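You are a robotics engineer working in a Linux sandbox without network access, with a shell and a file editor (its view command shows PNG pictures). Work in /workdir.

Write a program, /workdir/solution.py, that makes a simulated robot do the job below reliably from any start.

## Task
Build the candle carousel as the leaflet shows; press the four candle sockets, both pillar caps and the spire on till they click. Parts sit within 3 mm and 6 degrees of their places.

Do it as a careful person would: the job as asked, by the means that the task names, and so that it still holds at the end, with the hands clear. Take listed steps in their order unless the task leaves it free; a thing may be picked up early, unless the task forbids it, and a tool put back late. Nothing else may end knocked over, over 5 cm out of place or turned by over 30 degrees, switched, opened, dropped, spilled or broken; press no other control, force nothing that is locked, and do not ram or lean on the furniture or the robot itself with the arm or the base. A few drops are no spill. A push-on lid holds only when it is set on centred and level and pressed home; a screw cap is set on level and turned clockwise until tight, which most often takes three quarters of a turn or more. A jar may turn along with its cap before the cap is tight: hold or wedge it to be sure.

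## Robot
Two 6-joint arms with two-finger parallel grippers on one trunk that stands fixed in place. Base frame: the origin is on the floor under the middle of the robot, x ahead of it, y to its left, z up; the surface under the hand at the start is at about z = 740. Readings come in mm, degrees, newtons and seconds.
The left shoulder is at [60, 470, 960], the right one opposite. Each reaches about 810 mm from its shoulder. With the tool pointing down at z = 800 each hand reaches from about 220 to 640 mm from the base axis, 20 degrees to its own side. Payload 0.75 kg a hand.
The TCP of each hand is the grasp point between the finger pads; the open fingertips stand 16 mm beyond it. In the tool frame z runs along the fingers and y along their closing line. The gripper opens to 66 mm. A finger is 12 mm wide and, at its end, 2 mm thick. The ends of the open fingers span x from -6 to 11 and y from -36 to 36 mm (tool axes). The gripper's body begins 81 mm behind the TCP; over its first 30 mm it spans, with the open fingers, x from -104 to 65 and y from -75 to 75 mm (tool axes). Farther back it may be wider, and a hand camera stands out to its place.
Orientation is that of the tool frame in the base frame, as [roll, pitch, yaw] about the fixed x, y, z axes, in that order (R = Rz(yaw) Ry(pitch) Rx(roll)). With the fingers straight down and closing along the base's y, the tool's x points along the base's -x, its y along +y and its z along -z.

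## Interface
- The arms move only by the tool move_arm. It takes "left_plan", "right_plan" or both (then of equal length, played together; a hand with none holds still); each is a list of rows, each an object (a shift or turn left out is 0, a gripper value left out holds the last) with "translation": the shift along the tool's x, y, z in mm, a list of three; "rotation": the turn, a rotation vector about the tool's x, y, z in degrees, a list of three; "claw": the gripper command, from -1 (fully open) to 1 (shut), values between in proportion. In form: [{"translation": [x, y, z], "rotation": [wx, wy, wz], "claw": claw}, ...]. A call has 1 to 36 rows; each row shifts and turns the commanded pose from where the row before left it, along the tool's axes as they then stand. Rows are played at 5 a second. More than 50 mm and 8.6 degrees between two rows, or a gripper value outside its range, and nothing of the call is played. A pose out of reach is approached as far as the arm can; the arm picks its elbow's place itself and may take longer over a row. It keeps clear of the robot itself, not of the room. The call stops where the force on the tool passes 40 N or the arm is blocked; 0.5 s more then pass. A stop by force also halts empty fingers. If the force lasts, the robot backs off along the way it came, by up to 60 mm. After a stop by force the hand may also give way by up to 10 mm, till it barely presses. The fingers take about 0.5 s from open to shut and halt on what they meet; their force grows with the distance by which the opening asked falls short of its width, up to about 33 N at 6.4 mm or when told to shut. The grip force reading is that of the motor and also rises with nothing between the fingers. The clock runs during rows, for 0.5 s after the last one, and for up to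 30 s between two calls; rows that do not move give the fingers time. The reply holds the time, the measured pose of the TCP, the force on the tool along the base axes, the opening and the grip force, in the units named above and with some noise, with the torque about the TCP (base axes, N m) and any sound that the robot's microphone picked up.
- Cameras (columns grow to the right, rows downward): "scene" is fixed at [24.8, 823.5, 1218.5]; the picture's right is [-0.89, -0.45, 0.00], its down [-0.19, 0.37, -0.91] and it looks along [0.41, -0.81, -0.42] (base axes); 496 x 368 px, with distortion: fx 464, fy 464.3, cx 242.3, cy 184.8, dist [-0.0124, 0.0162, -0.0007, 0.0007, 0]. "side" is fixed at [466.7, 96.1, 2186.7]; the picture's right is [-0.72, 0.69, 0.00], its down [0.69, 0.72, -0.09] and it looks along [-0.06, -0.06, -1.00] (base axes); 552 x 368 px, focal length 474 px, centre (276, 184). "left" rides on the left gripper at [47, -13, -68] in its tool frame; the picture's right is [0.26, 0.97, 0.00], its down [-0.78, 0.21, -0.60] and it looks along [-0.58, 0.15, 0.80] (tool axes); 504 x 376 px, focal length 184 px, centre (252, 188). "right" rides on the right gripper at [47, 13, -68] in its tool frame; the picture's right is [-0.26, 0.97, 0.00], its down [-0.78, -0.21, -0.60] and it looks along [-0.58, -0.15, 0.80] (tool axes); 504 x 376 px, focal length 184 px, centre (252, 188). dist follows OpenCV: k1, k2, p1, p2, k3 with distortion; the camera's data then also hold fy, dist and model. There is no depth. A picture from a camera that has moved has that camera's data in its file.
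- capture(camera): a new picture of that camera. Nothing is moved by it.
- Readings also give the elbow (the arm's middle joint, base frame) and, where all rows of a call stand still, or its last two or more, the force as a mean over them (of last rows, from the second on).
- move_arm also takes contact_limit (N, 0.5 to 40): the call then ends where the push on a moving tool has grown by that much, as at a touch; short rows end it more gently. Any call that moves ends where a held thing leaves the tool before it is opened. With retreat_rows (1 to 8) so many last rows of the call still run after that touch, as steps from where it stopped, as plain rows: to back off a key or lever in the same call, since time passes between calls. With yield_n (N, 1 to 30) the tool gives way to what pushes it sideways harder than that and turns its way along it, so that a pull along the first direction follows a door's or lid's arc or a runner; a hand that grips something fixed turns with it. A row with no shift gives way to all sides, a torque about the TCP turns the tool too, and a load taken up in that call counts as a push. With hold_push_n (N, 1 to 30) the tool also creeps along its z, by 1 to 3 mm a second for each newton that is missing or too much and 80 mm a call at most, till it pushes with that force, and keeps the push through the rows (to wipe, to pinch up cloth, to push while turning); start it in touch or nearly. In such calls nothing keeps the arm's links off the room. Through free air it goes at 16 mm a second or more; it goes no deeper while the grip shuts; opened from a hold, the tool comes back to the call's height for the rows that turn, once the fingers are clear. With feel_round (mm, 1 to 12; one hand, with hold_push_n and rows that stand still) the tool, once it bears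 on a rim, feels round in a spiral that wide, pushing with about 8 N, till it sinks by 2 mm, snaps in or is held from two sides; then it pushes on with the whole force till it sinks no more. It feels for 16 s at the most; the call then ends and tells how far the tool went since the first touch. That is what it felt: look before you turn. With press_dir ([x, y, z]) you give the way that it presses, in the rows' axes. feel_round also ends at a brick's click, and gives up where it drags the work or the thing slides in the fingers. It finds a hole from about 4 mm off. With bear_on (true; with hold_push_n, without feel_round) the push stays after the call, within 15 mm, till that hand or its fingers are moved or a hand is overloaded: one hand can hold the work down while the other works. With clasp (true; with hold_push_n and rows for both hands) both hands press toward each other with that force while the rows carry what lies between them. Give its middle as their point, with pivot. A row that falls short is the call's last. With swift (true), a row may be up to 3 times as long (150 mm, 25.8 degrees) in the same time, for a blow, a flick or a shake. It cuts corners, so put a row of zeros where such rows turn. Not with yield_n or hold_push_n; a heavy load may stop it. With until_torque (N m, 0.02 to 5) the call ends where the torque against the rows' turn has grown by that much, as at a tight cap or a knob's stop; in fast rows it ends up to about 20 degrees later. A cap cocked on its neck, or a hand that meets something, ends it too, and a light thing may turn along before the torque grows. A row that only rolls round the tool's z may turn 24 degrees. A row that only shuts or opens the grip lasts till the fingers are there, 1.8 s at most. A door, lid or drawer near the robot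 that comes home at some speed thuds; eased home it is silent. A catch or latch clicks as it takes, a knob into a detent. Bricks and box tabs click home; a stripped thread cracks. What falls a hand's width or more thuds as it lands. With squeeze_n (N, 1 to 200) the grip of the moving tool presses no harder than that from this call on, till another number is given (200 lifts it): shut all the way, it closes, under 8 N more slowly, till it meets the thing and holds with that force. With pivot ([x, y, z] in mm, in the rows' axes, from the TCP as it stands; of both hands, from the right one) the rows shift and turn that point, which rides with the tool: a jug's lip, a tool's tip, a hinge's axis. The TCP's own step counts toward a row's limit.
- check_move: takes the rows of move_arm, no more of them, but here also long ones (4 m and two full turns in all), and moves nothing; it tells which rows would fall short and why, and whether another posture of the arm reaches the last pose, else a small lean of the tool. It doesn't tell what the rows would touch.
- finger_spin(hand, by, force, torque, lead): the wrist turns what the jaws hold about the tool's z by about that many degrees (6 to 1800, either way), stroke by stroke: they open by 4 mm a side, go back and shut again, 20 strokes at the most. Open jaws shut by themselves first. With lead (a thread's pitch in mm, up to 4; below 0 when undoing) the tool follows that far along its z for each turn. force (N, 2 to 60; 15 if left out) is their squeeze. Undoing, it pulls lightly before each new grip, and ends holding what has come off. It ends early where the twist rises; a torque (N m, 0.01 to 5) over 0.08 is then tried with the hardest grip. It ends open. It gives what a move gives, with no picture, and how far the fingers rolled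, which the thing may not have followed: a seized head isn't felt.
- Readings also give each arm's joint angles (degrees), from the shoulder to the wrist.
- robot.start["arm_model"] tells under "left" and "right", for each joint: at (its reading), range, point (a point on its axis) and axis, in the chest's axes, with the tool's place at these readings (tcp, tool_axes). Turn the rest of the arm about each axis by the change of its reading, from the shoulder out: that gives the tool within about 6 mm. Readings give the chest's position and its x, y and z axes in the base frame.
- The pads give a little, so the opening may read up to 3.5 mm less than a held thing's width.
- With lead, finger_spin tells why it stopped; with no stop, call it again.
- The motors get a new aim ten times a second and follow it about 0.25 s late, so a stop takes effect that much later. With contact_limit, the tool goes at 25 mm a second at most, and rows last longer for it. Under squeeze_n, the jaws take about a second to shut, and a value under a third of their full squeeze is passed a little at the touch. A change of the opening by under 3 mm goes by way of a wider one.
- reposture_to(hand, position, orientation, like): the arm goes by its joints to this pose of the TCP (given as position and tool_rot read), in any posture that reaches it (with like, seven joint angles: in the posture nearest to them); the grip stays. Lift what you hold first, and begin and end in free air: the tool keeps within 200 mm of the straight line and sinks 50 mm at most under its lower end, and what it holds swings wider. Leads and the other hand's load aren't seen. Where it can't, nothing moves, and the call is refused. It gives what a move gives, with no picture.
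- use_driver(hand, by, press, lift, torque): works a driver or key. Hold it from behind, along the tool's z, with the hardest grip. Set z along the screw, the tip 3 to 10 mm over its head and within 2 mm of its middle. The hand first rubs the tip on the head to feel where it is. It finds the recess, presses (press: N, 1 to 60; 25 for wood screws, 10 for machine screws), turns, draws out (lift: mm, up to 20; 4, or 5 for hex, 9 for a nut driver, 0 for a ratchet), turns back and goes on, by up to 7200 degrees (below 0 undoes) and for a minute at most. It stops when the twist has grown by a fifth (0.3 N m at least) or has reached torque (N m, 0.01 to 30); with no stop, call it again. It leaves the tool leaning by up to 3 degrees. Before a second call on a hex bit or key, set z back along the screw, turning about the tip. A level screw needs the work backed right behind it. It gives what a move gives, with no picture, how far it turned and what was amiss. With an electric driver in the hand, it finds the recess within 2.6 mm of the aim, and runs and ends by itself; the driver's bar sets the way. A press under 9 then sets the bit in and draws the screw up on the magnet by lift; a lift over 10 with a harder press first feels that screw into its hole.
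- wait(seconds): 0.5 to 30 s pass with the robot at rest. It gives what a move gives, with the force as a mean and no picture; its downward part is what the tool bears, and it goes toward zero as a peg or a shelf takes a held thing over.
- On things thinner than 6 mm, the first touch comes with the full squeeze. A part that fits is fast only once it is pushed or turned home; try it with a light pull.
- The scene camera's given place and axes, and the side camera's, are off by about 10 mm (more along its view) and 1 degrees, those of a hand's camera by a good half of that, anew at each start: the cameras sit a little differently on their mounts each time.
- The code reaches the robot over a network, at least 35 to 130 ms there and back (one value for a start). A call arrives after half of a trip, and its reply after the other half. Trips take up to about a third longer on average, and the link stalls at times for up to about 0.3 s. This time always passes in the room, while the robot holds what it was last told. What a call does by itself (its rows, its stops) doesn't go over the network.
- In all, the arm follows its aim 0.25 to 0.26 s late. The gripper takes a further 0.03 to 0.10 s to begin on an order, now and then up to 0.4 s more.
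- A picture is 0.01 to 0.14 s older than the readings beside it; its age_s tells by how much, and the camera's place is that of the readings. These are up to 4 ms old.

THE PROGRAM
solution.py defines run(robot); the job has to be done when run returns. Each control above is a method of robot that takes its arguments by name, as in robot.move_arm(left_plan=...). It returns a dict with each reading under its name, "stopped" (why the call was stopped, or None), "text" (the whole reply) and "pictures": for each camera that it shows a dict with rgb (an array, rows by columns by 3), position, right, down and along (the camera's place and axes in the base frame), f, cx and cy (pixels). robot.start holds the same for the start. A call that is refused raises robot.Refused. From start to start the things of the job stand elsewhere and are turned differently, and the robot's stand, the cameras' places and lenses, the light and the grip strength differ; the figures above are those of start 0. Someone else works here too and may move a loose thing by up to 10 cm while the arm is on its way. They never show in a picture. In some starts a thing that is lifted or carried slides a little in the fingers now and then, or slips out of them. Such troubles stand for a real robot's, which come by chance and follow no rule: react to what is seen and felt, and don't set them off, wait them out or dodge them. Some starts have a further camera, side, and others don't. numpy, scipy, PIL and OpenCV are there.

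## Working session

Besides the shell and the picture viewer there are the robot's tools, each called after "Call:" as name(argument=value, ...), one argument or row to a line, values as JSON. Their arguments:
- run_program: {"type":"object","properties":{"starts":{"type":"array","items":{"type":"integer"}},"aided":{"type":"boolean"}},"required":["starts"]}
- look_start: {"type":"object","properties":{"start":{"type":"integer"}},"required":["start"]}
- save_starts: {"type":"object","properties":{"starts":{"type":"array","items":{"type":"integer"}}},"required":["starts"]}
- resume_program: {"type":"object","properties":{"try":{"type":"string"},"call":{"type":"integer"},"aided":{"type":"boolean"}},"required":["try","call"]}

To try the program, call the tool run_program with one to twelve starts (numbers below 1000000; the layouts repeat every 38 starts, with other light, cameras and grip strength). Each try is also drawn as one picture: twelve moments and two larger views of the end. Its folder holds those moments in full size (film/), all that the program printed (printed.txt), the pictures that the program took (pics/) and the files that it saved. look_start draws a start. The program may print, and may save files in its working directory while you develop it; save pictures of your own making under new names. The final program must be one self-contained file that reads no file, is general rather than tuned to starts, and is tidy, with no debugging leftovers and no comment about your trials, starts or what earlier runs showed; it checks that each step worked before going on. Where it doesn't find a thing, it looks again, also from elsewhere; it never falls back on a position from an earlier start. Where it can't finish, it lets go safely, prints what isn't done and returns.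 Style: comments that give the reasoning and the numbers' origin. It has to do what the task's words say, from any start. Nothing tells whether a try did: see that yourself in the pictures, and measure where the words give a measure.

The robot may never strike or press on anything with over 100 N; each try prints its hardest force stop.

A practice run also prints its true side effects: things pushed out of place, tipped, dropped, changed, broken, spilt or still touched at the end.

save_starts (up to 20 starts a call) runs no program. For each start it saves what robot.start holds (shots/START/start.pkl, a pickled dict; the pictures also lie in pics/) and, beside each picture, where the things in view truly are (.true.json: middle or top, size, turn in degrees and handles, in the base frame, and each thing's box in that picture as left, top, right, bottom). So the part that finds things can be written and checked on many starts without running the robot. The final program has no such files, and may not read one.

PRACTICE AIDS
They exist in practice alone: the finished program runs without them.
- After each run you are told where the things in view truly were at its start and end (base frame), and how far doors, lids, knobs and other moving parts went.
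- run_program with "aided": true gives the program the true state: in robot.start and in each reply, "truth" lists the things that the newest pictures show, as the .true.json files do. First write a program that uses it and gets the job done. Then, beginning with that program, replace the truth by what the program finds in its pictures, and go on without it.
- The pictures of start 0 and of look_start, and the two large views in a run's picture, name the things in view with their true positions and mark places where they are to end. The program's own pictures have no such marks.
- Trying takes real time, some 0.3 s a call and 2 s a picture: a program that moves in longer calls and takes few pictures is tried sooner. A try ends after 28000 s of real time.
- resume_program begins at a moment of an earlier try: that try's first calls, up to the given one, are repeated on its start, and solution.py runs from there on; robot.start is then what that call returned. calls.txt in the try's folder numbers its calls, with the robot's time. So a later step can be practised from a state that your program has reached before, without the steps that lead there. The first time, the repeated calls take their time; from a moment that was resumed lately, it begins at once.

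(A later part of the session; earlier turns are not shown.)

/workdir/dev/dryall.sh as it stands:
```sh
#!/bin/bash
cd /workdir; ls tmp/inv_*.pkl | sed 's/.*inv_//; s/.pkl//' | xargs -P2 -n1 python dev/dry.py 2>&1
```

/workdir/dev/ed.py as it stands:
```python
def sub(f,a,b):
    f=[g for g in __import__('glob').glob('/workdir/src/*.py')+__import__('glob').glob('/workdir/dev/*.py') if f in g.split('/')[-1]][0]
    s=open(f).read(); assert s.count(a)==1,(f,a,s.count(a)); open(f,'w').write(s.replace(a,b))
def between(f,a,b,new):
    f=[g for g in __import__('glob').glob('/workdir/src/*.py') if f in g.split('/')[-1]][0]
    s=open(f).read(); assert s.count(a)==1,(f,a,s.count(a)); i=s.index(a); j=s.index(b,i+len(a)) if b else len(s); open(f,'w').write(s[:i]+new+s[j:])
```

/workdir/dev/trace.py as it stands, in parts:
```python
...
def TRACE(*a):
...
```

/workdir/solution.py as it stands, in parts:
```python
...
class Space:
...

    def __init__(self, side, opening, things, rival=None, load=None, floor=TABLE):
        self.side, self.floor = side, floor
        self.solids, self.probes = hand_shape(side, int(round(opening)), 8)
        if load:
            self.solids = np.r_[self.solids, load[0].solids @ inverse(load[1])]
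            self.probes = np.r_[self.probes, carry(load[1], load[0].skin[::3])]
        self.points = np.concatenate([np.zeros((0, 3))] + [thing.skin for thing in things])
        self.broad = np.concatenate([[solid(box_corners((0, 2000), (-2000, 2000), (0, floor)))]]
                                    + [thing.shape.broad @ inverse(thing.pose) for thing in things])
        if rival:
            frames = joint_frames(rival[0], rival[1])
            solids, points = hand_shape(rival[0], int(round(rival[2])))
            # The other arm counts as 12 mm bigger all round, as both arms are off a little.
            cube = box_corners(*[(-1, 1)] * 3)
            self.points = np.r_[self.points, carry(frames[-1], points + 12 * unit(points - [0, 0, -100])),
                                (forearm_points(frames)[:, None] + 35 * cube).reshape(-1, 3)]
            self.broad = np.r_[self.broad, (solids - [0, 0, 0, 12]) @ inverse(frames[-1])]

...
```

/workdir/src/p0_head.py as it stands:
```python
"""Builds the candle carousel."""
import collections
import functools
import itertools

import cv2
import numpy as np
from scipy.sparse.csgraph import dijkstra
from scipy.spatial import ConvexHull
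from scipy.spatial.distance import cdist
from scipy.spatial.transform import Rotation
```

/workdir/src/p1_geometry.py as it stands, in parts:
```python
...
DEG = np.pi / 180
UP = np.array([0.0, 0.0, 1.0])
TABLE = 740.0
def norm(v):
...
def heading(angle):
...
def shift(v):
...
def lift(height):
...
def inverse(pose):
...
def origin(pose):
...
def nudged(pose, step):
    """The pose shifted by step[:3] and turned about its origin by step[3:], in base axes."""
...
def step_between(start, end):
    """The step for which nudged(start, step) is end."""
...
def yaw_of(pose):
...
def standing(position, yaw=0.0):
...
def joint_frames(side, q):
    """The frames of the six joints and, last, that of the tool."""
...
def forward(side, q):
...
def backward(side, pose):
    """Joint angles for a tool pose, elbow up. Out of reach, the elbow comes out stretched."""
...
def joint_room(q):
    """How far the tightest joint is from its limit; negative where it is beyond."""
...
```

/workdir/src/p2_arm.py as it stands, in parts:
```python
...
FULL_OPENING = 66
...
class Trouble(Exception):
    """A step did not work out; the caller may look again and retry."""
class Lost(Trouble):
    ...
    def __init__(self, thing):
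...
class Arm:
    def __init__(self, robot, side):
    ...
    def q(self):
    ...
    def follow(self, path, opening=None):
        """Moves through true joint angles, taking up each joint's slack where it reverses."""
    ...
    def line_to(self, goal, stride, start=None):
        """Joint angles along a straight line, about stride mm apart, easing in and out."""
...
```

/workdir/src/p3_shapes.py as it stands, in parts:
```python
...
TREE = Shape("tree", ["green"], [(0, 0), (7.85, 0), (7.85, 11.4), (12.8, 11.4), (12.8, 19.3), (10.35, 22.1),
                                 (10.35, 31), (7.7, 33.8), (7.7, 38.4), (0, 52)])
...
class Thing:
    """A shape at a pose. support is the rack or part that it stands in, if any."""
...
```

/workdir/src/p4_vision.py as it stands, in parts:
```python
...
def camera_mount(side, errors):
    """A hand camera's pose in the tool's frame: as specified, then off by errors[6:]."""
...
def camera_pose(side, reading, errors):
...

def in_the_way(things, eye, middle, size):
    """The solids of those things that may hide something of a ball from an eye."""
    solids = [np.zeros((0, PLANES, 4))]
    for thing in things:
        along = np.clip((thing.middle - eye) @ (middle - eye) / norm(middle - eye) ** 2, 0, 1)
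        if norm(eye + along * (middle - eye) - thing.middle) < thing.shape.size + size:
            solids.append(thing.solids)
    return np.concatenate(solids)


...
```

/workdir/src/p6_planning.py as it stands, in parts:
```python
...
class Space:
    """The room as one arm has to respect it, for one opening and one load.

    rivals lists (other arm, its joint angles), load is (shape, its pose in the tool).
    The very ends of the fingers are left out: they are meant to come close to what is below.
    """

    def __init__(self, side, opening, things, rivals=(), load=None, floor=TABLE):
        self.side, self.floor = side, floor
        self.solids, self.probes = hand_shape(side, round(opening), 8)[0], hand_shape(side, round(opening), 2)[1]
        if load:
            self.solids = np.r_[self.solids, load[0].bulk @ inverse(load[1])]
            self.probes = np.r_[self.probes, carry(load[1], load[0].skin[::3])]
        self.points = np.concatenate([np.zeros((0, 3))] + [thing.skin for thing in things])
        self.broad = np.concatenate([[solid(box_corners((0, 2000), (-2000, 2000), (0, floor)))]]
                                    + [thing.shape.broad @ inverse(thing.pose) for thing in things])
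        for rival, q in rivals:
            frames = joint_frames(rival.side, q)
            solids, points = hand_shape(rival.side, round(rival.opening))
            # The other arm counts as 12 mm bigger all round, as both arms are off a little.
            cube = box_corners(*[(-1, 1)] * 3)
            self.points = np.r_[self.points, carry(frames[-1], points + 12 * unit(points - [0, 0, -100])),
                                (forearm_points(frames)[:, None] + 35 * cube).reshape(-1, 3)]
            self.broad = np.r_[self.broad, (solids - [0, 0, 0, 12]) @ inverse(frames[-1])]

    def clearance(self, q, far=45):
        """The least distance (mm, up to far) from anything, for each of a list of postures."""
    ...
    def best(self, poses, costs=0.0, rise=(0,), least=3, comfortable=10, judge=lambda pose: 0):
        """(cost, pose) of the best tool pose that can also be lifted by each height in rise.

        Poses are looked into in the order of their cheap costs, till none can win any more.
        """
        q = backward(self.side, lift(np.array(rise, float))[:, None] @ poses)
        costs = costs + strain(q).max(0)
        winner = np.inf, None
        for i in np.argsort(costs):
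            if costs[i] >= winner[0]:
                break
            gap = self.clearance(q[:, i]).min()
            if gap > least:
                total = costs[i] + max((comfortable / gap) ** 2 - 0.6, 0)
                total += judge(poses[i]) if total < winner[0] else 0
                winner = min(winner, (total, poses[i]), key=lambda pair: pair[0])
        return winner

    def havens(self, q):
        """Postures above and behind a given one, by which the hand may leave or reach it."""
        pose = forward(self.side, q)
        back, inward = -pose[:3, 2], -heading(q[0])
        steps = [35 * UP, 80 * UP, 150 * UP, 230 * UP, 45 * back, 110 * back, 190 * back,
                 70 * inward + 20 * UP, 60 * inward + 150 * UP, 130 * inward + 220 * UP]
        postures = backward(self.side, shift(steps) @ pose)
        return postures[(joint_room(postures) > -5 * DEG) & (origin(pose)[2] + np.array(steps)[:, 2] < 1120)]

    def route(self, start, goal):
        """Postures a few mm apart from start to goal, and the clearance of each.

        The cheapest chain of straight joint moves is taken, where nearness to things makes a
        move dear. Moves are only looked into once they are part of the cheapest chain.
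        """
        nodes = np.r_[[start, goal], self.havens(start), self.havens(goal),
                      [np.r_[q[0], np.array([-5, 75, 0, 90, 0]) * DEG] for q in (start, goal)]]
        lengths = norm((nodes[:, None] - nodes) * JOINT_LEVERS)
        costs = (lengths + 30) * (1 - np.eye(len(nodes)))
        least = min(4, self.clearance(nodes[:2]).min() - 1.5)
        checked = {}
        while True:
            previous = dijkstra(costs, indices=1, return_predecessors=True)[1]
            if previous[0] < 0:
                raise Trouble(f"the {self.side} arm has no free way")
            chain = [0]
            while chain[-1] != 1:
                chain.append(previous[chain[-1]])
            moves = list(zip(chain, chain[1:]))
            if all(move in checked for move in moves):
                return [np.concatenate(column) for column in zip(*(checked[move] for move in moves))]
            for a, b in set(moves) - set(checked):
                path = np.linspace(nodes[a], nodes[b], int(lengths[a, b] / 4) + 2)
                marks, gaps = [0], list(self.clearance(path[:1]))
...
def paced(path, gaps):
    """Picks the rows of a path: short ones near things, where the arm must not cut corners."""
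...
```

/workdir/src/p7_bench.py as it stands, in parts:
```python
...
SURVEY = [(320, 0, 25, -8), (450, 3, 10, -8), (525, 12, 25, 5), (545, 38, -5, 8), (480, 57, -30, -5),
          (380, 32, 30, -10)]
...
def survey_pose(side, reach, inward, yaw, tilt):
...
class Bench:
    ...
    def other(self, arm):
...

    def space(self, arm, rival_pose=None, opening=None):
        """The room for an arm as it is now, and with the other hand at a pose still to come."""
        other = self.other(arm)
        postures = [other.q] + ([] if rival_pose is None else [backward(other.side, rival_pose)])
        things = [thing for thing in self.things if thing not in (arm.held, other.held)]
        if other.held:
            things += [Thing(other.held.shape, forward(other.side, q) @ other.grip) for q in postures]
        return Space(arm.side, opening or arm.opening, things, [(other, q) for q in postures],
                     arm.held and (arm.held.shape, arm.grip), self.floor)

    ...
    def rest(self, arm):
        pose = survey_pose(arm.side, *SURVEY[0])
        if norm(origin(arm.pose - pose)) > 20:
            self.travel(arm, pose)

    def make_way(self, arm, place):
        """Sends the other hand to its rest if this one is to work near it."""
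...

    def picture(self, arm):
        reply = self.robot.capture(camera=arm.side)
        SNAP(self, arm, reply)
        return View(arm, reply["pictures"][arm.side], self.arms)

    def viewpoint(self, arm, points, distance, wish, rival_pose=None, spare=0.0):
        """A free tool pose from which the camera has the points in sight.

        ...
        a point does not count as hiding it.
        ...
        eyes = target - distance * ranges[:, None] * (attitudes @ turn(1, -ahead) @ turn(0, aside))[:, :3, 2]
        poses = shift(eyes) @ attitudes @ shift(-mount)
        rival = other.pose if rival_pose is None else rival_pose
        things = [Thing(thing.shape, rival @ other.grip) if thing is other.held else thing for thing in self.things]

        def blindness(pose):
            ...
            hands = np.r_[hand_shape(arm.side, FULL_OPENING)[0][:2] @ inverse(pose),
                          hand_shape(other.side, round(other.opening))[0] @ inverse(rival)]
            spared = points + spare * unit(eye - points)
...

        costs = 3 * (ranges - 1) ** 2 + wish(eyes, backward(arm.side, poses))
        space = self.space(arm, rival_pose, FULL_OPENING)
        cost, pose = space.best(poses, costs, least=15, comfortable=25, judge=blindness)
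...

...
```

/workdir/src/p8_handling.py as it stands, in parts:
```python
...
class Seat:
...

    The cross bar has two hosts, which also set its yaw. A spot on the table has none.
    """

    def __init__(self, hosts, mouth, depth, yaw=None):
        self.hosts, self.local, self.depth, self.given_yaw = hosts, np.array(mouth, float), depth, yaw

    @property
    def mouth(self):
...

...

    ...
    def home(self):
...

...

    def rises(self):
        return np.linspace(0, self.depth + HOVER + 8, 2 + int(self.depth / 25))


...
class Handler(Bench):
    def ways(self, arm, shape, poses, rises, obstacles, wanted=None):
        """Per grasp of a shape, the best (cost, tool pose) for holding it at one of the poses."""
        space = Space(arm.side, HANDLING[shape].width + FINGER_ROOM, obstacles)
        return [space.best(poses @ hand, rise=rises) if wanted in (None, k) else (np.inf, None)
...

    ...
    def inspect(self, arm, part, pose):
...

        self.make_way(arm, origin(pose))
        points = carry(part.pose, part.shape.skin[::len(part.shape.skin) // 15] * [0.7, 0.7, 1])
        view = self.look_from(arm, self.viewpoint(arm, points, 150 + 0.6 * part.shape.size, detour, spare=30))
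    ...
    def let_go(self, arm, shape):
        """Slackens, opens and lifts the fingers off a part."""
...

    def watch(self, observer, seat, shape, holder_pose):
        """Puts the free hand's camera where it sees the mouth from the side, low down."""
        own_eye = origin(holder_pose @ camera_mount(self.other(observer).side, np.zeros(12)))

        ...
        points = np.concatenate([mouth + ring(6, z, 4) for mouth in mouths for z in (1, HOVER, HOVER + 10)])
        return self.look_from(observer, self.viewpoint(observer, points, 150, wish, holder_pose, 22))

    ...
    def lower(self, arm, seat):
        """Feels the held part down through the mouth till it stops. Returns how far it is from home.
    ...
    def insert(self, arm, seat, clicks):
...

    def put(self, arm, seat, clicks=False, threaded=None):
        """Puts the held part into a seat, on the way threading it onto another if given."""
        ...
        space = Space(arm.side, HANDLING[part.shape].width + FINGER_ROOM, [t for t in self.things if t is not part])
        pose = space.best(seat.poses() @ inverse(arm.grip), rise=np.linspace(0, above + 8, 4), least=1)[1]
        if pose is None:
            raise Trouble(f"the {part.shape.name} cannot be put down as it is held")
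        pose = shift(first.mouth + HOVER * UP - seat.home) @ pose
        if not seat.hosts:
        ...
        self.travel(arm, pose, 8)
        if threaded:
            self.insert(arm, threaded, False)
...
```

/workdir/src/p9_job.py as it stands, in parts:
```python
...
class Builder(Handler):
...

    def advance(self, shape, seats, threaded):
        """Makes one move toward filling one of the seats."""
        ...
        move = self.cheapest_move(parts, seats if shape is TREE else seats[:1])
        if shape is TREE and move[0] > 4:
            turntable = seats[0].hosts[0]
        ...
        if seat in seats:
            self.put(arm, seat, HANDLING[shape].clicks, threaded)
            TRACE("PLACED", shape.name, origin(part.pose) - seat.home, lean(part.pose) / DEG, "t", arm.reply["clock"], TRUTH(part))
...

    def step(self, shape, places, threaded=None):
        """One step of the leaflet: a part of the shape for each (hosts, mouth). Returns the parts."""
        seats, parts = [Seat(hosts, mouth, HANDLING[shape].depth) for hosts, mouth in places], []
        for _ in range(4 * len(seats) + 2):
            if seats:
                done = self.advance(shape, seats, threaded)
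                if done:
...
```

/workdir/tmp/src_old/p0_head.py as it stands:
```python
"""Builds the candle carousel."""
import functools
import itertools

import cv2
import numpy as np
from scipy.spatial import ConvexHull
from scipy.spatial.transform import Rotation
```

```bash
cd /workdir && python - <<'E'
import sys; sys.path.insert(0,'/workdir/dev')
from ed import *
sub('p6','things, rivals=(), load','things, rival=None, load')
sub('p6','''        for rival, q in rivals:
            frames = joint_frames(rival.side, q)
''','''        if rival:
            frames = joint_frames(rival.side, rival.q)
''')
sub('p6','rivals lists (other arm, its joint angles), load','rival is the other arm, load')
sub('p6','max((comfortable / gap) ** 2 - 0.6, 0)','max((comfortable / gap) ** 3 - 0.6, 0)')
between('p6','    def havens','        lengths = norm(','''    def havens(self, q, extra):
        """Postures above and behind a given one, and so many extra ones anywhere around it."""
        pose = forward(self.side, q)
        back, inward = -pose[:3, 2], -heading(q[0])
        steps = [35 * UP, 80 * UP, 150 * UP, 230 * UP, 45 * back, 110 * back, 190 * back,
                 70 * inward + 20 * UP, 60 * inward + 150 * UP, 130 * inward + 220 * UP]
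        scattered = np.random.default_rng(0).normal([0, 0, 50, 0, 0, 0], [60, 60, 50, 0.2, 0.2, 0.3], (extra, 6))
        poses = np.r_[shift(steps) @ pose, nudged(pose, np.r_[scattered, np.zeros((1, 6))])[:extra]]
        postures = backward(self.side, poses)
        postures = postures[(joint_room(postures) > -5 * DEG) & (origin(poses)[:, 2] < TABLE + 380)]
        return postures[self.clearance(postures) > 4]

    def route(self, start, goal, extra=0):
        """Postures a few mm apart from start to goal, and the clearance of each.

        The cheapest chain of straight joint moves is taken, where nearness to things makes a
        move dear. Moves are only looked into once they are part of the cheapest chain.
        """
        nodes = np.r_[[start, goal], self.havens(start, extra), self.havens(goal, extra),
                      [np.r_[q[0], np.array([-5, 75, 0, 90, 0]) * DEG] for q in (start, goal)]]
''')
sub('p6','''            if previous[0] < 0:
                raise Trouble(f"the {self.side} arm has no free way")
''','''            if previous[0] < 0 and extra:
                raise Trouble(f"the {self.side} arm has no free way")
            if previous[0] < 0:
                return self.route(start, goal, 50)
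''')
sub('p6','least = min(4, self.clearance(nodes[:2]).min() - 1.5)','least = min(3 if extra else 8, self.clearance(nodes[:2]).min() - 1.5)')
between('p7','    def space(self','    def picture','''    def space(self, arm, opening=None, alone=False):
        """The room for an arm with what it holds; alone leaves the other arm out."""
        for holder in self.arms:
            if holder.held:
                holder.held.pose = holder.pose @ holder.grip
        return Space(arm.side, opening or arm.opening, [thing for thing in self.things if thing is not arm.held],
                     None if alone else self.other(arm), arm.held and (arm.held.shape, arm.grip), self.floor)

    def travel(self, arm, pose, descent=0, first=True):
        """Goes to a tool pose, the last so many mm straight down so that the slack is taken up.

        If this arm comes first, the other one is sent to its rest when it is in the way.
        """
        above = lift(float(descent)) @ pose
        goal = backward(arm.side, above)
        path, gaps = self.space(arm, alone=first).route(arm.q, goal)
        if first and (self.space(arm).clearance(path[::-3]) < np.minimum(gaps[::-3] - 3, 15)).any():
            self.rest(self.other(arm))
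            path, gaps = self.space(arm).route(arm.q, goal)
        arm.follow([*paced(path, gaps), *arm.line_to(pose, 4, above)])
        TRACE("  travel", arm.side, origin(pose), "gap", gaps.min(), "miss", step_between(arm.pose, pose) * [1, 1, 1, 57, 57, 57], "t", arm.reply["clock"])

    def rest(self, arm):
        pose = survey_pose(arm.side, *SURVEY[0])
        if norm(origin(arm.pose - pose)) > 20:
            self.travel(arm, pose, first=False)

''')
sub('p7','wish, rival_pose=None, spare=0.0','wish, spare=0.0')
sub('p7','''        rival = other.pose if rival_pose is None else rival_pose
        things = [Thing(thing.shape, rival @ other.grip) if thing is other.held else thing for thing in self.things]
''','')
sub('p7','''[0] @ inverse(rival)]''','''[0] @ inverse(rival)]''')
sub('p7','''        poses = shift(eyes) @ attitudes @ shift(-mount)
''','''        poses = shift(eyes) @ attitudes @ shift(-mount)
        if not other.held and norm((origin(other.pose) - target)[:2]) < 220:
            self.rest(other)
''')
sub('p7','inverse(rival)','inverse(other.pose)')
sub('p7','in_the_way(things, eye','in_the_way(self.things, eye')
sub('p7','self.space(arm, rival_pose, FULL_OPENING)','self.space(arm, FULL_OPENING)')
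sub('p7','''        self.travel(arm, pose)
        if arm.opening''','''        self.travel(arm, pose, first=not self.other(arm).held)
        if arm.opening''')
sub('p8','''        self.make_way(arm, origin(pose))
''','')
sub('p8','seat, shape, holder_pose):','seat):')
sub('p8','origin(holder_pose @ camera_mount(self.other(observer).side, np.zeros(12)))','origin(camera_pose(holder.side, holder.reading, holder.errors))')
sub('p8','''        own_eye =''','''        holder = self.other(observer)
        own_eye =''')
sub('p8','wish, holder_pose, 22)','wish, 22)')
between('p8','''        pose = shift(first.mouth + HOVER''','''        if threaded:''','''        self.travel(arm, shift(first.mouth + HOVER * UP - seat.home) @ pose, 8)
        if not seat.hosts:
            self.lower(arm, seat)
            self.let_go(arm, part.shape)
            part.pose = standing(np.r_[origin(part.pose)[:2], TABLE], yaw_of(part.pose))
            return
        self.watch(observer, first)
''')
# the threading seat belongs to the seat
sub('p8','''    def __init__(self, hosts, mouth, depth, yaw=None):
        self.hosts, self.local, self.depth, self.given_yaw = hosts, np.array(mouth, float), depth, yaw
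''','''    def __init__(self, hosts, mouth, depth, yaw=None, via=None):
        self.hosts, self.local, self.depth, self.given_yaw = hosts, np.array(mouth, float), depth, yaw
        self.entry = via or self
''')
sub('p8','The cross bar has two hosts, which also set its yaw. A spot on the table has none.','''The cross bar has two hosts, which also set its yaw, and gets to them via a seat on the
    spindle. A spot on the table has no host.''')
sub('p8','''        return np.linspace(0, self.depth + HOVER + 8, 2 + int(self.depth / 25))''','''        """Heights over home, up to that from which the part comes straight down."""
        top = self.entry.mouth[2] - self.home[2] + HOVER + 8
        return np.linspace(0, top, 2 + int(top / 25))''')
between('p8','    def put(self','        space = Space(','''    def put(self, arm, seat, clicks=False):
        part, observer = arm.held, self.other(arm)
''')
sub('p8','rise=np.linspace(0, above + 8, 4)','rise=seat.rises()')
sub('p8','shift(first.mouth','shift(seat.entry.mouth')
sub('p8','''        self.watch(observer, first)
        if threaded:
            self.insert(arm, threaded, False)
''','''        if seat.entry is not seat:
            self.watch(observer, seat.entry)
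            self.insert(arm, seat.entry, False)
        self.watch(observer, seat)
''')
sub('p9','def advance(self, shape, seats, threaded)','def advance(self, shape, seats)')
sub('p9','.clicks, threaded)','.clicks)')
sub('p9','places, threaded=None','places, via=None')
sub('p9','HANDLING[shape].depth) for hosts, mouth in places]','HANDLING[shape].depth, via=via) for hosts, mouth in places]')
sub('p9','self.advance(shape, seats, threaded)','self.advance(shape, seats)')
sub('p9','shape is TREE and move[0] > 4','shape is TREE and move[0] > 5')
E
dev/dryall.sh | sed -E 's/ (soc|bus|tur|pil|can|cap|fan|spi|bar)[LR][0-3]( |$)/ /g;s/ (soc|bus|tur|pil|can|cap|fan|spi|bar)[LR][0-3]( |$)/ /g;s/ (soc|bus|tur|pil|can|cap|fan|spi|bar)[LR][0-3]( |$)/ /g'
```

```text
start12 (546,15)->(404,4) y76 treL4 treR4 treR4 pilR4 canL1~ fanL1 | cpu 19 rows 866s
start1 (463,-67)->(380,-4) y-87 treL4 treR4 turn120/126 treR5 canR5 spiR1 | cpu 20 rows 889s
start2 (563,-95)->(452,-44) y89 aside:cap1 treR4 treR5 turn120/127 treR10 canR7 canL4 | cpu 19 rows 884s
start13 (553,83)->(404,4) y89 aside:tre1 aside:bus1 aside:bar1 treR4 treR4 turn120/144 treR5 canL1~ fanL1 | cpu 20 rows 985s
start25 (613,89)->(460,4) y9 aside:tre1 aside:spi1 aside:cap1 socL4 treR4 treR5 turn120/130 treR4 pilR4 canL1~ canL7 | cpu 18 rows 964s
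start21 (530,86)->(372,12) y76 aside:tre1 aside:bus1 treR4 treR4 turn120/167 treR5 canL1~ fanL1 | cpu 22 rows 988s
start27 (572,80)->(428,-4) y-3 aside:tre1 aside:tre1 socL4 treL4 treR4 treR6 canL4~ canL4 | cpu 19 rows 927s
start30 (527,157)->(356,20) y1 aside:spi1 aside:cap1 aside:cap1 treR4 treR4 treL5 canL4 spiL1 | cpu 22 rows 941s
start35 (583,143)->(412,4) y-85 aside:tre1 aside:tre1 aside:bar3 treR4 treL4 turn120/143 treR5 canL1~ fanL1 | cpu 21 rows 994s
start5 (543,68)->(444,-4) y-85 aside:bar2 socL4 view190/2.7 treR4 treR4 turn120/141 treR5 canL1~ capR4 capR35 | cpu 19 rows 931s
start7 (601,71)->(452,44) y-88 aside:tre1 aside:cap1 view173/2.7 treR4 treL4 treR5 pilR5 canL1~ fanL1 | cpu 18 rows 923s
start9 (481,-5)->(444,-4) y-87 socL4 treL4 treR5 turn120/131 treR5 canR7 spiR2 | cpu 17 rows 873s
```

```bash
cd /workdir && wc -l src/*.py dev/*.py && cat dev/mk.sh
```

```text
    12 src/p0_head.py
   165 src/p1_geometry.py
   172 src/p2_arm.py
   193 src/p3_shapes.py
   265 src/p4_vision.py
    85 src/p4b_finding.py
    74 src/p5_calibration.py
   139 src/p6_planning.py
   177 src/p7_bench.py
   278 src/p8_handling.py
   249 src/p9_job.py
    50 dev/dry.py
    76 dev/e1.py
    30 dev/e2.py
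    11 dev/e3.py
     6 dev/ed.py
    81 dev/lab.py
    23 dev/trace.py
    68 dev/x0.py
  2154 total
#!/bin/bash
cd /workdir; cat src/p0_head.py dev/trace.py $(LC_ALL=C ls src/p*.py | grep -v p0_) "$@" > solution.py; python -m py_compile solution.py
```

```bash
cd /workdir && cat src/p0_head.py src/p1_geometry.py src/p2_arm.py dev/trace.py
```

```text
"""Builds the candle carousel."""
import collections
import functools
import itertools

import cv2
import numpy as np
from scipy.sparse.csgraph import dijkstra
from scipy.spatial import ConvexHull
from scipy.spatial.distance import cdist
from scipy.spatial.transform import Rotation

# ---------------------------------------------------------------------------
# Geometry. Poses are 4x4 matrices, lengths are mm, angles are radians unless a
# name says otherwise. Most functions take stacks of poses as well as one.
# ---------------------------------------------------------------------------
DEG = np.pi / 180
UP = np.array([0.0, 0.0, 1.0])
TABLE = 740.0


def norm(v):
    return np.sqrt((np.asarray(v, float) ** 2).sum(-1))


def unit(v):
    return v / np.maximum(norm(v), 1e-9)[..., None]


def wrap(angle, period=2 * np.pi):
    return (angle + period / 2) % period - period / 2


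def bearing(v):
    return np.arctan2(v[..., 1], v[..., 0])


def heading(angle):
    return np.stack([np.cos(angle), np.sin(angle), np.zeros_like(angle, float)], -1)


def shift(v):
    v = np.asarray(v, float)
    pose = np.zeros(v.shape[:-1] + (4, 4)) + np.eye(4)
    pose[..., :3, 3] = v
    return pose


def lift(height):
    return shift(np.multiply.outer(height, UP))


def turn(axis, angle):
    """A turn about the x (0), y (1) or z (2) axis."""
    pose = np.zeros(np.shape(angle) + (4, 4)) + np.eye(4)
    i, j = (axis + 1) % 3, (axis + 2) % 3
    pose[..., i, i] = pose[..., j, j] = np.cos(angle)
    pose[..., j, i] = np.sin(angle)
    pose[..., i, j] = -np.sin(angle)
    return pose


def spin(rotation_vector):
    v = np.asarray(rotation_vector, float)
    pose = np.zeros(v.shape[:-1] + (4, 4)) + np.eye(4)
    matrices = Rotation.from_rotvec(v.reshape(-1, 3)).as_matrix()
    pose[..., :3, :3] = matrices.reshape(v.shape[:-1] + (3, 3))
    return pose


def inverse(pose):
    return np.linalg.inv(pose)


def origin(pose):
    return pose[..., :3, 3]


def carry(pose, points):
    """Points given in a pose's frame, in the frame that the pose is given in."""
    points = np.asarray(points, float)
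    if points.ndim == 1:
        return pose[..., :3, :3] @ points + origin(pose)
    return points @ np.swapaxes(pose[..., :3, :3], -1, -2) + origin(pose)[..., None, :]


def nudged(pose, step):
    """The pose shifted by step[:3] and turned about its origin by step[3:], in base axes."""
    step = np.asarray(step, float)
    moved = spin(step[..., 3:]) @ pose
    moved[..., :3, 3] = origin(pose) + step[..., :3]
    return moved


def step_between(start, end):
    """The step for which nudged(start, step) is end."""
    rotation = Rotation.from_matrix(end[:3, :3] @ start[:3, :3].T)
    return np.r_[origin(end) - origin(start), rotation.as_rotvec()]


def lean(pose):
    return np.arccos(np.clip(pose[..., 2, 2], -1, 1))


def yaw_of(pose):
    return bearing(pose[..., :3, 0])


def standing(position, yaw=0.0):
    return shift(position) @ turn(2, yaw)


def hand_attitude(yaw, tilt):
    """Fingers down, then tilted forward along yaw; the pads stay upright planes."""
    return turn(2, yaw) @ turn(1, np.pi - np.asarray(tilt))


# ---------------------------------------------------------------------------
# Kinematics. The link lengths are those of robot.start["arm_model"].
# ---------------------------------------------------------------------------
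SIDES = {"left": 1, "right": -1}
UPPER_ARM = np.array([59.55, 0.0, 300.0])
FOREARM = 300.0
HAND_LENGTH = 199.7
JOINT_AXES = (2, 1, 1, 2, 1, 2)
# Narrower than the joints' ranges: the elbow and the wrist's pitch keep away from
# the stretched positions, where the robot's own tracking of a pose gets poor.
JOINT_LOW = np.array([-150, -50, 33, -160, 16, -165]) * DEG
JOINT_HIGH = np.array([150, 68, 160, 160, 121, 165]) * DEG


def shoulder(side):
    return np.array([60.0, 470.0 * SIDES[side], 960.0])


def joint_frames(side, q):
    """The frames of the six joints and, last, that of the tool."""
    q = np.asarray(q, float)
    links = (0 * UP, UPPER_ARM, FOREARM * UP, 0 * UP, 0 * UP, HAND_LENGTH * UP)
    pose, frames = shift(shoulder(side)), []
    for j, (axis, link) in enumerate(zip(JOINT_AXES, links)):
        frames.append(pose @ turn(axis, q[..., j]))
        pose = frames[-1] @ shift(link)
    return frames + [pose]


def forward(side, q):
    return joint_frames(side, q)[-1]


def jacobian(side, q, point):
    """How a point that rides with the tool shifts, and the tool turns, with each joint."""
    frames = joint_frames(side, q)
    axes = np.array([frame[:3, axis] for frame, axis in zip(frames, JOINT_AXES)])
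    levers = point - np.array([origin(frame) for frame in frames[:6]])
    return np.c_[np.cross(axes, levers), axes].T


def backward(side, pose):
    """Joint angles for a tool pose, elbow up. Out of reach, the elbow comes out stretched."""
    wrist = origin(pose) - HAND_LENGTH * pose[..., :3, 2] - shoulder(side)
    upper, crook = norm(UPPER_ARM), np.arctan2(UPPER_ARM[0], UPPER_ARM[2])
    cosine = (norm(wrist) ** 2 - upper ** 2 - FOREARM ** 2) / (2 * upper * FOREARM)
    bend = np.arccos(np.clip(cosine, -1, 1))
    waist = bearing(wrist)
    pitch = (np.arctan2(norm(wrist[..., :2]), wrist[..., 2]) - crook
             - np.arctan2(FOREARM * np.sin(bend), upper + FOREARM * np.cos(bend)))
    m = turn(1, -(pitch + bend + crook)) @ turn(2, -waist) @ pose
    return np.stack([waist, pitch, bend + crook, np.arctan2(m[..., 1, 2], m[..., 0, 2]),
                     lean(m), np.arctan2(m[..., 2, 1], -m[..., 2, 0])], -1)


def joint_room(q):
    """How far the tightest joint is from its limit; negative where it is beyond."""
    return np.minimum(q - JOINT_LOW, JOINT_HIGH - q).min(-1)


# ---------------------------------------------------------------------------
# One arm. Its readings are off by a fixed angle in each joint, and each joint is
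# a soft spring with dry friction, so all aims are worked out joint by joint.
# ---------------------------------------------------------------------------
# Joint springs in N mm per radian. They give the 0.15 N/mm sideways and 0.7 N/mm
# downwards with which the tool yields.
STIFFNESS = np.array([43, 265, 227, 78, 37, 10.4]) * 1000
FULL_OPENING = 66
ROWS_PER_CALL = 36


class Trouble(Exception):
    """A step did not work out; the caller may look again and retry."""


class Lost(Trouble):
    """A thing is not where it was thought to be."""

    def __init__(self, thing):
        super().__init__(f"the {thing.shape.name} is not where it was")
        self.thing = thing


def trailing(q, way):
    """Joint angle minus aim, for joints that last moved the given way (+1 or -1).

    Gravity and load-dependent friction make the shoulder's share grow as it leans out.
    """
    load = max(np.sin(q[1] + 0.2), -0.3)
    rising = [-0.2, 0.4 * load, 0.0, -0.25, -0.3, -0.25]
    falling = [0.2, 1.15 + 1.35 * load, 0.9, 0.25, 0.5, 0.25]
    return np.where(way > 0, rising, falling) * DEG


class Arm:
    def __init__(self, robot, side):
        self.robot, self.side = robot, side
        self.errors = np.zeros(12)  # six joint offsets, then the camera's shift and turn
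        self.way = np.ones(6)       # the direction in which each joint last moved
        self.trim = np.zeros(6)     # what trailing() misses here, found in free air
        self.held = None
        self.grip = None            # pose of the held thing in the tool's frame
        self.heard = ""
        self.wound = np.zeros(6)    # the share of the aim that press() has added
        self.read(robot.start)
        self.aim = self.reading.copy()
        self.anchor()

    @property
    def q(self):
        return self.reading + self.errors[:6]

    @property
    def pose(self):
        return forward(self.side, self.q)

    def mirrored(self, angles):
        """The robot counts its three roll joints the other way round on the left."""
        return angles * np.where(np.array(JOINT_AXES) == 2, -SIDES[self.side], 1)

    def read(self, reply):
        """Takes over a reply. The tool's place refines the joint angles, rounded to 0.1 degree."""
        self.reply = reply
        q = self.mirrored(np.delete(reply[self.side + "_joint angles"], 2) * DEG)
        rotation = Rotation.from_euler("xyz", reply[self.side + "_tool_rot"], degrees=True)
        told = shift(reply[self.side + "_position"]) @ spin(rotation.as_rotvec())
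        noise = np.r_[[0.08] * 3, [0.06 * DEG] * 3, [0.03 * DEG] * 6]
        slopes = np.r_[jacobian(self.side, q, origin(told)), np.eye(6)]
        misses = np.r_[step_between(forward(self.side, q), told), np.zeros(6)]
        self.reading = q + np.linalg.lstsq(slopes / noise[:, None], misses / noise, rcond=None)[0]
        self.opening = reply[self.side + "_grip_width"]
        self.heard += str(reply.get("heard") or "").lower()

    def anchor(self):
        """Rows are relative, so this tells the robot our aim outright: stay where you are."""
        self.aim = self.reading - (trailing(self.q, self.way) + trailing(self.q, -self.way)) / 2
        pose = forward(self.side, self.aim)
        self.read(self.robot.reposture_to(
            hand=self.side, position=origin(pose).tolist(),
            orientation=Rotation.from_matrix(pose[:3, :3]).as_euler("xyz", degrees=True).tolist(),
            like=np.insert(self.mirrored(self.aim) / DEG, 2, 0).tolist()))

    def play(self, aims, opening=None):
        """Sends joint aims as rows, one each where the rows' size limits allow."""
        rows = []
        for aim in aims:
            stride = step_between(forward(self.side, self.aim), forward(self.side, aim))
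            count = int(max(norm(stride[:3]) / 44, norm(stride[3:]) / (7.5 * DEG))) + 1
            poses = forward(self.side, np.linspace(self.aim, aim, count + 1))
            for before, after in zip(poses, poses[1:]):
                step = step_between(np.eye(4), inverse(before) @ after)
                rows.append({"translation": step[:3].tolist(), "rotation": (step[3:] / DEG).tolist()})
            self.aim = aim
        if opening is not None:
            for row, width in zip(rows, np.atleast_1d(opening)):
                row["claw"] = float(np.clip(1 - 2 * width / FULL_OPENING, -1, 1))
        for first in range(0, len(rows), ROWS_PER_CALL):
            self.read(self.robot.move_arm(**{self.side + "_plan": rows[first:first + ROWS_PER_CALL]}))
            stopped = self.reply["stopped"]
            if stopped:
                self.anchor()
                raise Trouble(f"the {self.side} arm was stopped: {stopped}")

    def follow(self, path, opening=None):
        """Moves through true joint angles, taking up each joint's slack where it reverses."""
        aims, last = [], self.q
        for q in path:
            moving = abs(q - last) > 0.04 * DEG
            self.way = np.where(moving, np.sign(q - last), self.way)
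            last = np.where(moving, q, last)
            aims.append(q - self.errors[:6] - trailing(q, self.way))
        self.wound = np.zeros(6)
        self.play(aims + aims[-1:], opening)
        self.trim = self.reading - self.aim - trailing(self.q, self.way)

    def line_to(self, goal, stride, start=None):
        """Joint angles along a straight line, about stride mm apart, easing in and out."""
        start = self.pose if start is None else start
        step = step_between(start, goal)
        count = int((norm(step[:3]) + 150 * norm(step[3:])) / stride) + 2
        shares = (1 - np.cos(np.linspace(0, np.pi, count + 1)[1:])) / 2
        return backward(self.side, nudged(start, shares[:, None] * step))

    def set_opening(self, width, rows=1):
        """Moves the fingers alone, spread over so many rows."""
        self.play([self.aim] * (rows + 2), np.linspace(self.opening, width, rows + 1)[1:])

    def inch(self, point, target):
        """One small pure shift that should bring a point of the tool to a target.

        A row that turns the tool lands a few tenths of a degree off, a pure shift does not.
        The shift is picked by predicting which joints it will carry out of their slack.
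        """
        want, before = target - carry(self.pose, point), self.reading
        low, high = (trailing(self.q, np.full(6, way)) + self.trim + self.aim - before for way in (1, -1))
        per_mm = inverse(jacobian(self.side, self.aim, origin(forward(self.side, self.aim))))[:, :3]
        effect = jacobian(self.side, self.q, carry(self.pose, point))[:3]
        step = want
        for span in (10, 4, 1.6, 0.6, 0.2):
            steps = step + span * box_corners(*[np.linspace(-1, 1, 11)] * 3)
            turns = steps @ per_mm.T
            misses = np.clip(0, turns + low, turns + high) @ effect.T - want
            step = steps[np.argmin(norm(misses * [1, 1, 0.5]) ** 2 + (0.06 * norm(steps - want)) ** 2)]
        shares = np.linspace(0, 1, int(norm(step) / 3) + 3)[1:, None]
        self.play(backward(self.side, shift(shares * step) @ forward(self.side, self.aim)))
        # A joint that has moved is at the end of its slack, and no joint is beyond it.
        lag, moved = self.reading - self.aim, abs(self.reading - before) > 0.06 * DEG
        self.way = np.where(moved, np.sign(self.reading - before), self.way)
        self.trim = np.where(moved, lag - trailing(self.q, self.way),
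                             np.clip(self.trim, *(lag - trailing(self.q, np.full(6, way)) for way in (-1, 1))))
        miss = target - carry(self.pose, point)
        TRACE("    inch", self.side, "want", want, "step", step, "miss", miss)
        return miss

    def settle(self, point, target, tolerance):
        """Inches till a point of the tool is over its target and about level with it."""
        miss = target - carry(self.pose, point)
        for _ in range(5):
            if norm(miss * [1, 1, 0.5]) < tolerance:
                break
            miss = self.inch(point, target)
        return miss

    def press(self, point, force):
        """Makes a point of the tool bear on what it touches with a force (N, base axes).

        Winding up each joint's spring, unlike a deeper aim, does not also bend the wrist.
        """
        wound = force @ jacobian(self.side, self.q, carry(self.pose, point))[:3] / STIFFNESS
        aims, self.wound = np.linspace(self.aim, self.aim + wound - self.wound, 4)[1:], wound
        self.play(aims)

import pickle, time, traceback
_T = open("trace.txt", "w"); _L = open("log.pkl", "wb"); _N = [0]; _TRUTH = [[]]
def _fmt(a):
    if isinstance(a, np.ndarray): return "[" + " ".join("%.1f" % x for x in a.ravel()) + "]"
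    if isinstance(a, (float, np.floating)): return "%.2f" % a
    return str(a)
def TRACE(*a):
    _T.write(" ".join(_fmt(x) for x in a) + "\n"); _T.flush()
def SNAP(b, arm, reply):
    p = reply["pictures"][arm.side]; _TRUTH[0] = reply.get("truth") or []
    TRACE("  #%d" % _N[0], arm.side); _N[0] += 1
    pickle.dump(dict(h=arm.side, cam={k: p[k] for k in ("f", "cx", "cy")}, reading={a.side: a.reading for a in b.arms},
        w={a.side: a.opening for a in b.arms}, errors={a.side: a.errors for a in b.arms}, truth=reply.get("truth"),
        grip={a.side: a.held and (b.things.index(a.held), a.grip) for a in b.arms}, t=max(a.reply["clock"] for a in b.arms),
        things=[(t.shape.name, t.pose) for t in b.things]), _L); _L.flush()

def TRUTH(part):
    c = [t for t in _TRUTH[0] if part.shape.name in t["name"]]
    if not c: return ""
    t = min(c, key=lambda t: np.abs(part.middle - t["centre"]).sum())
    return "truth %s z %s tilt %s" % (t["centre"][:2], t["foot_top_z"], t["tilt"])
cv2.setNumThreads(1)
```

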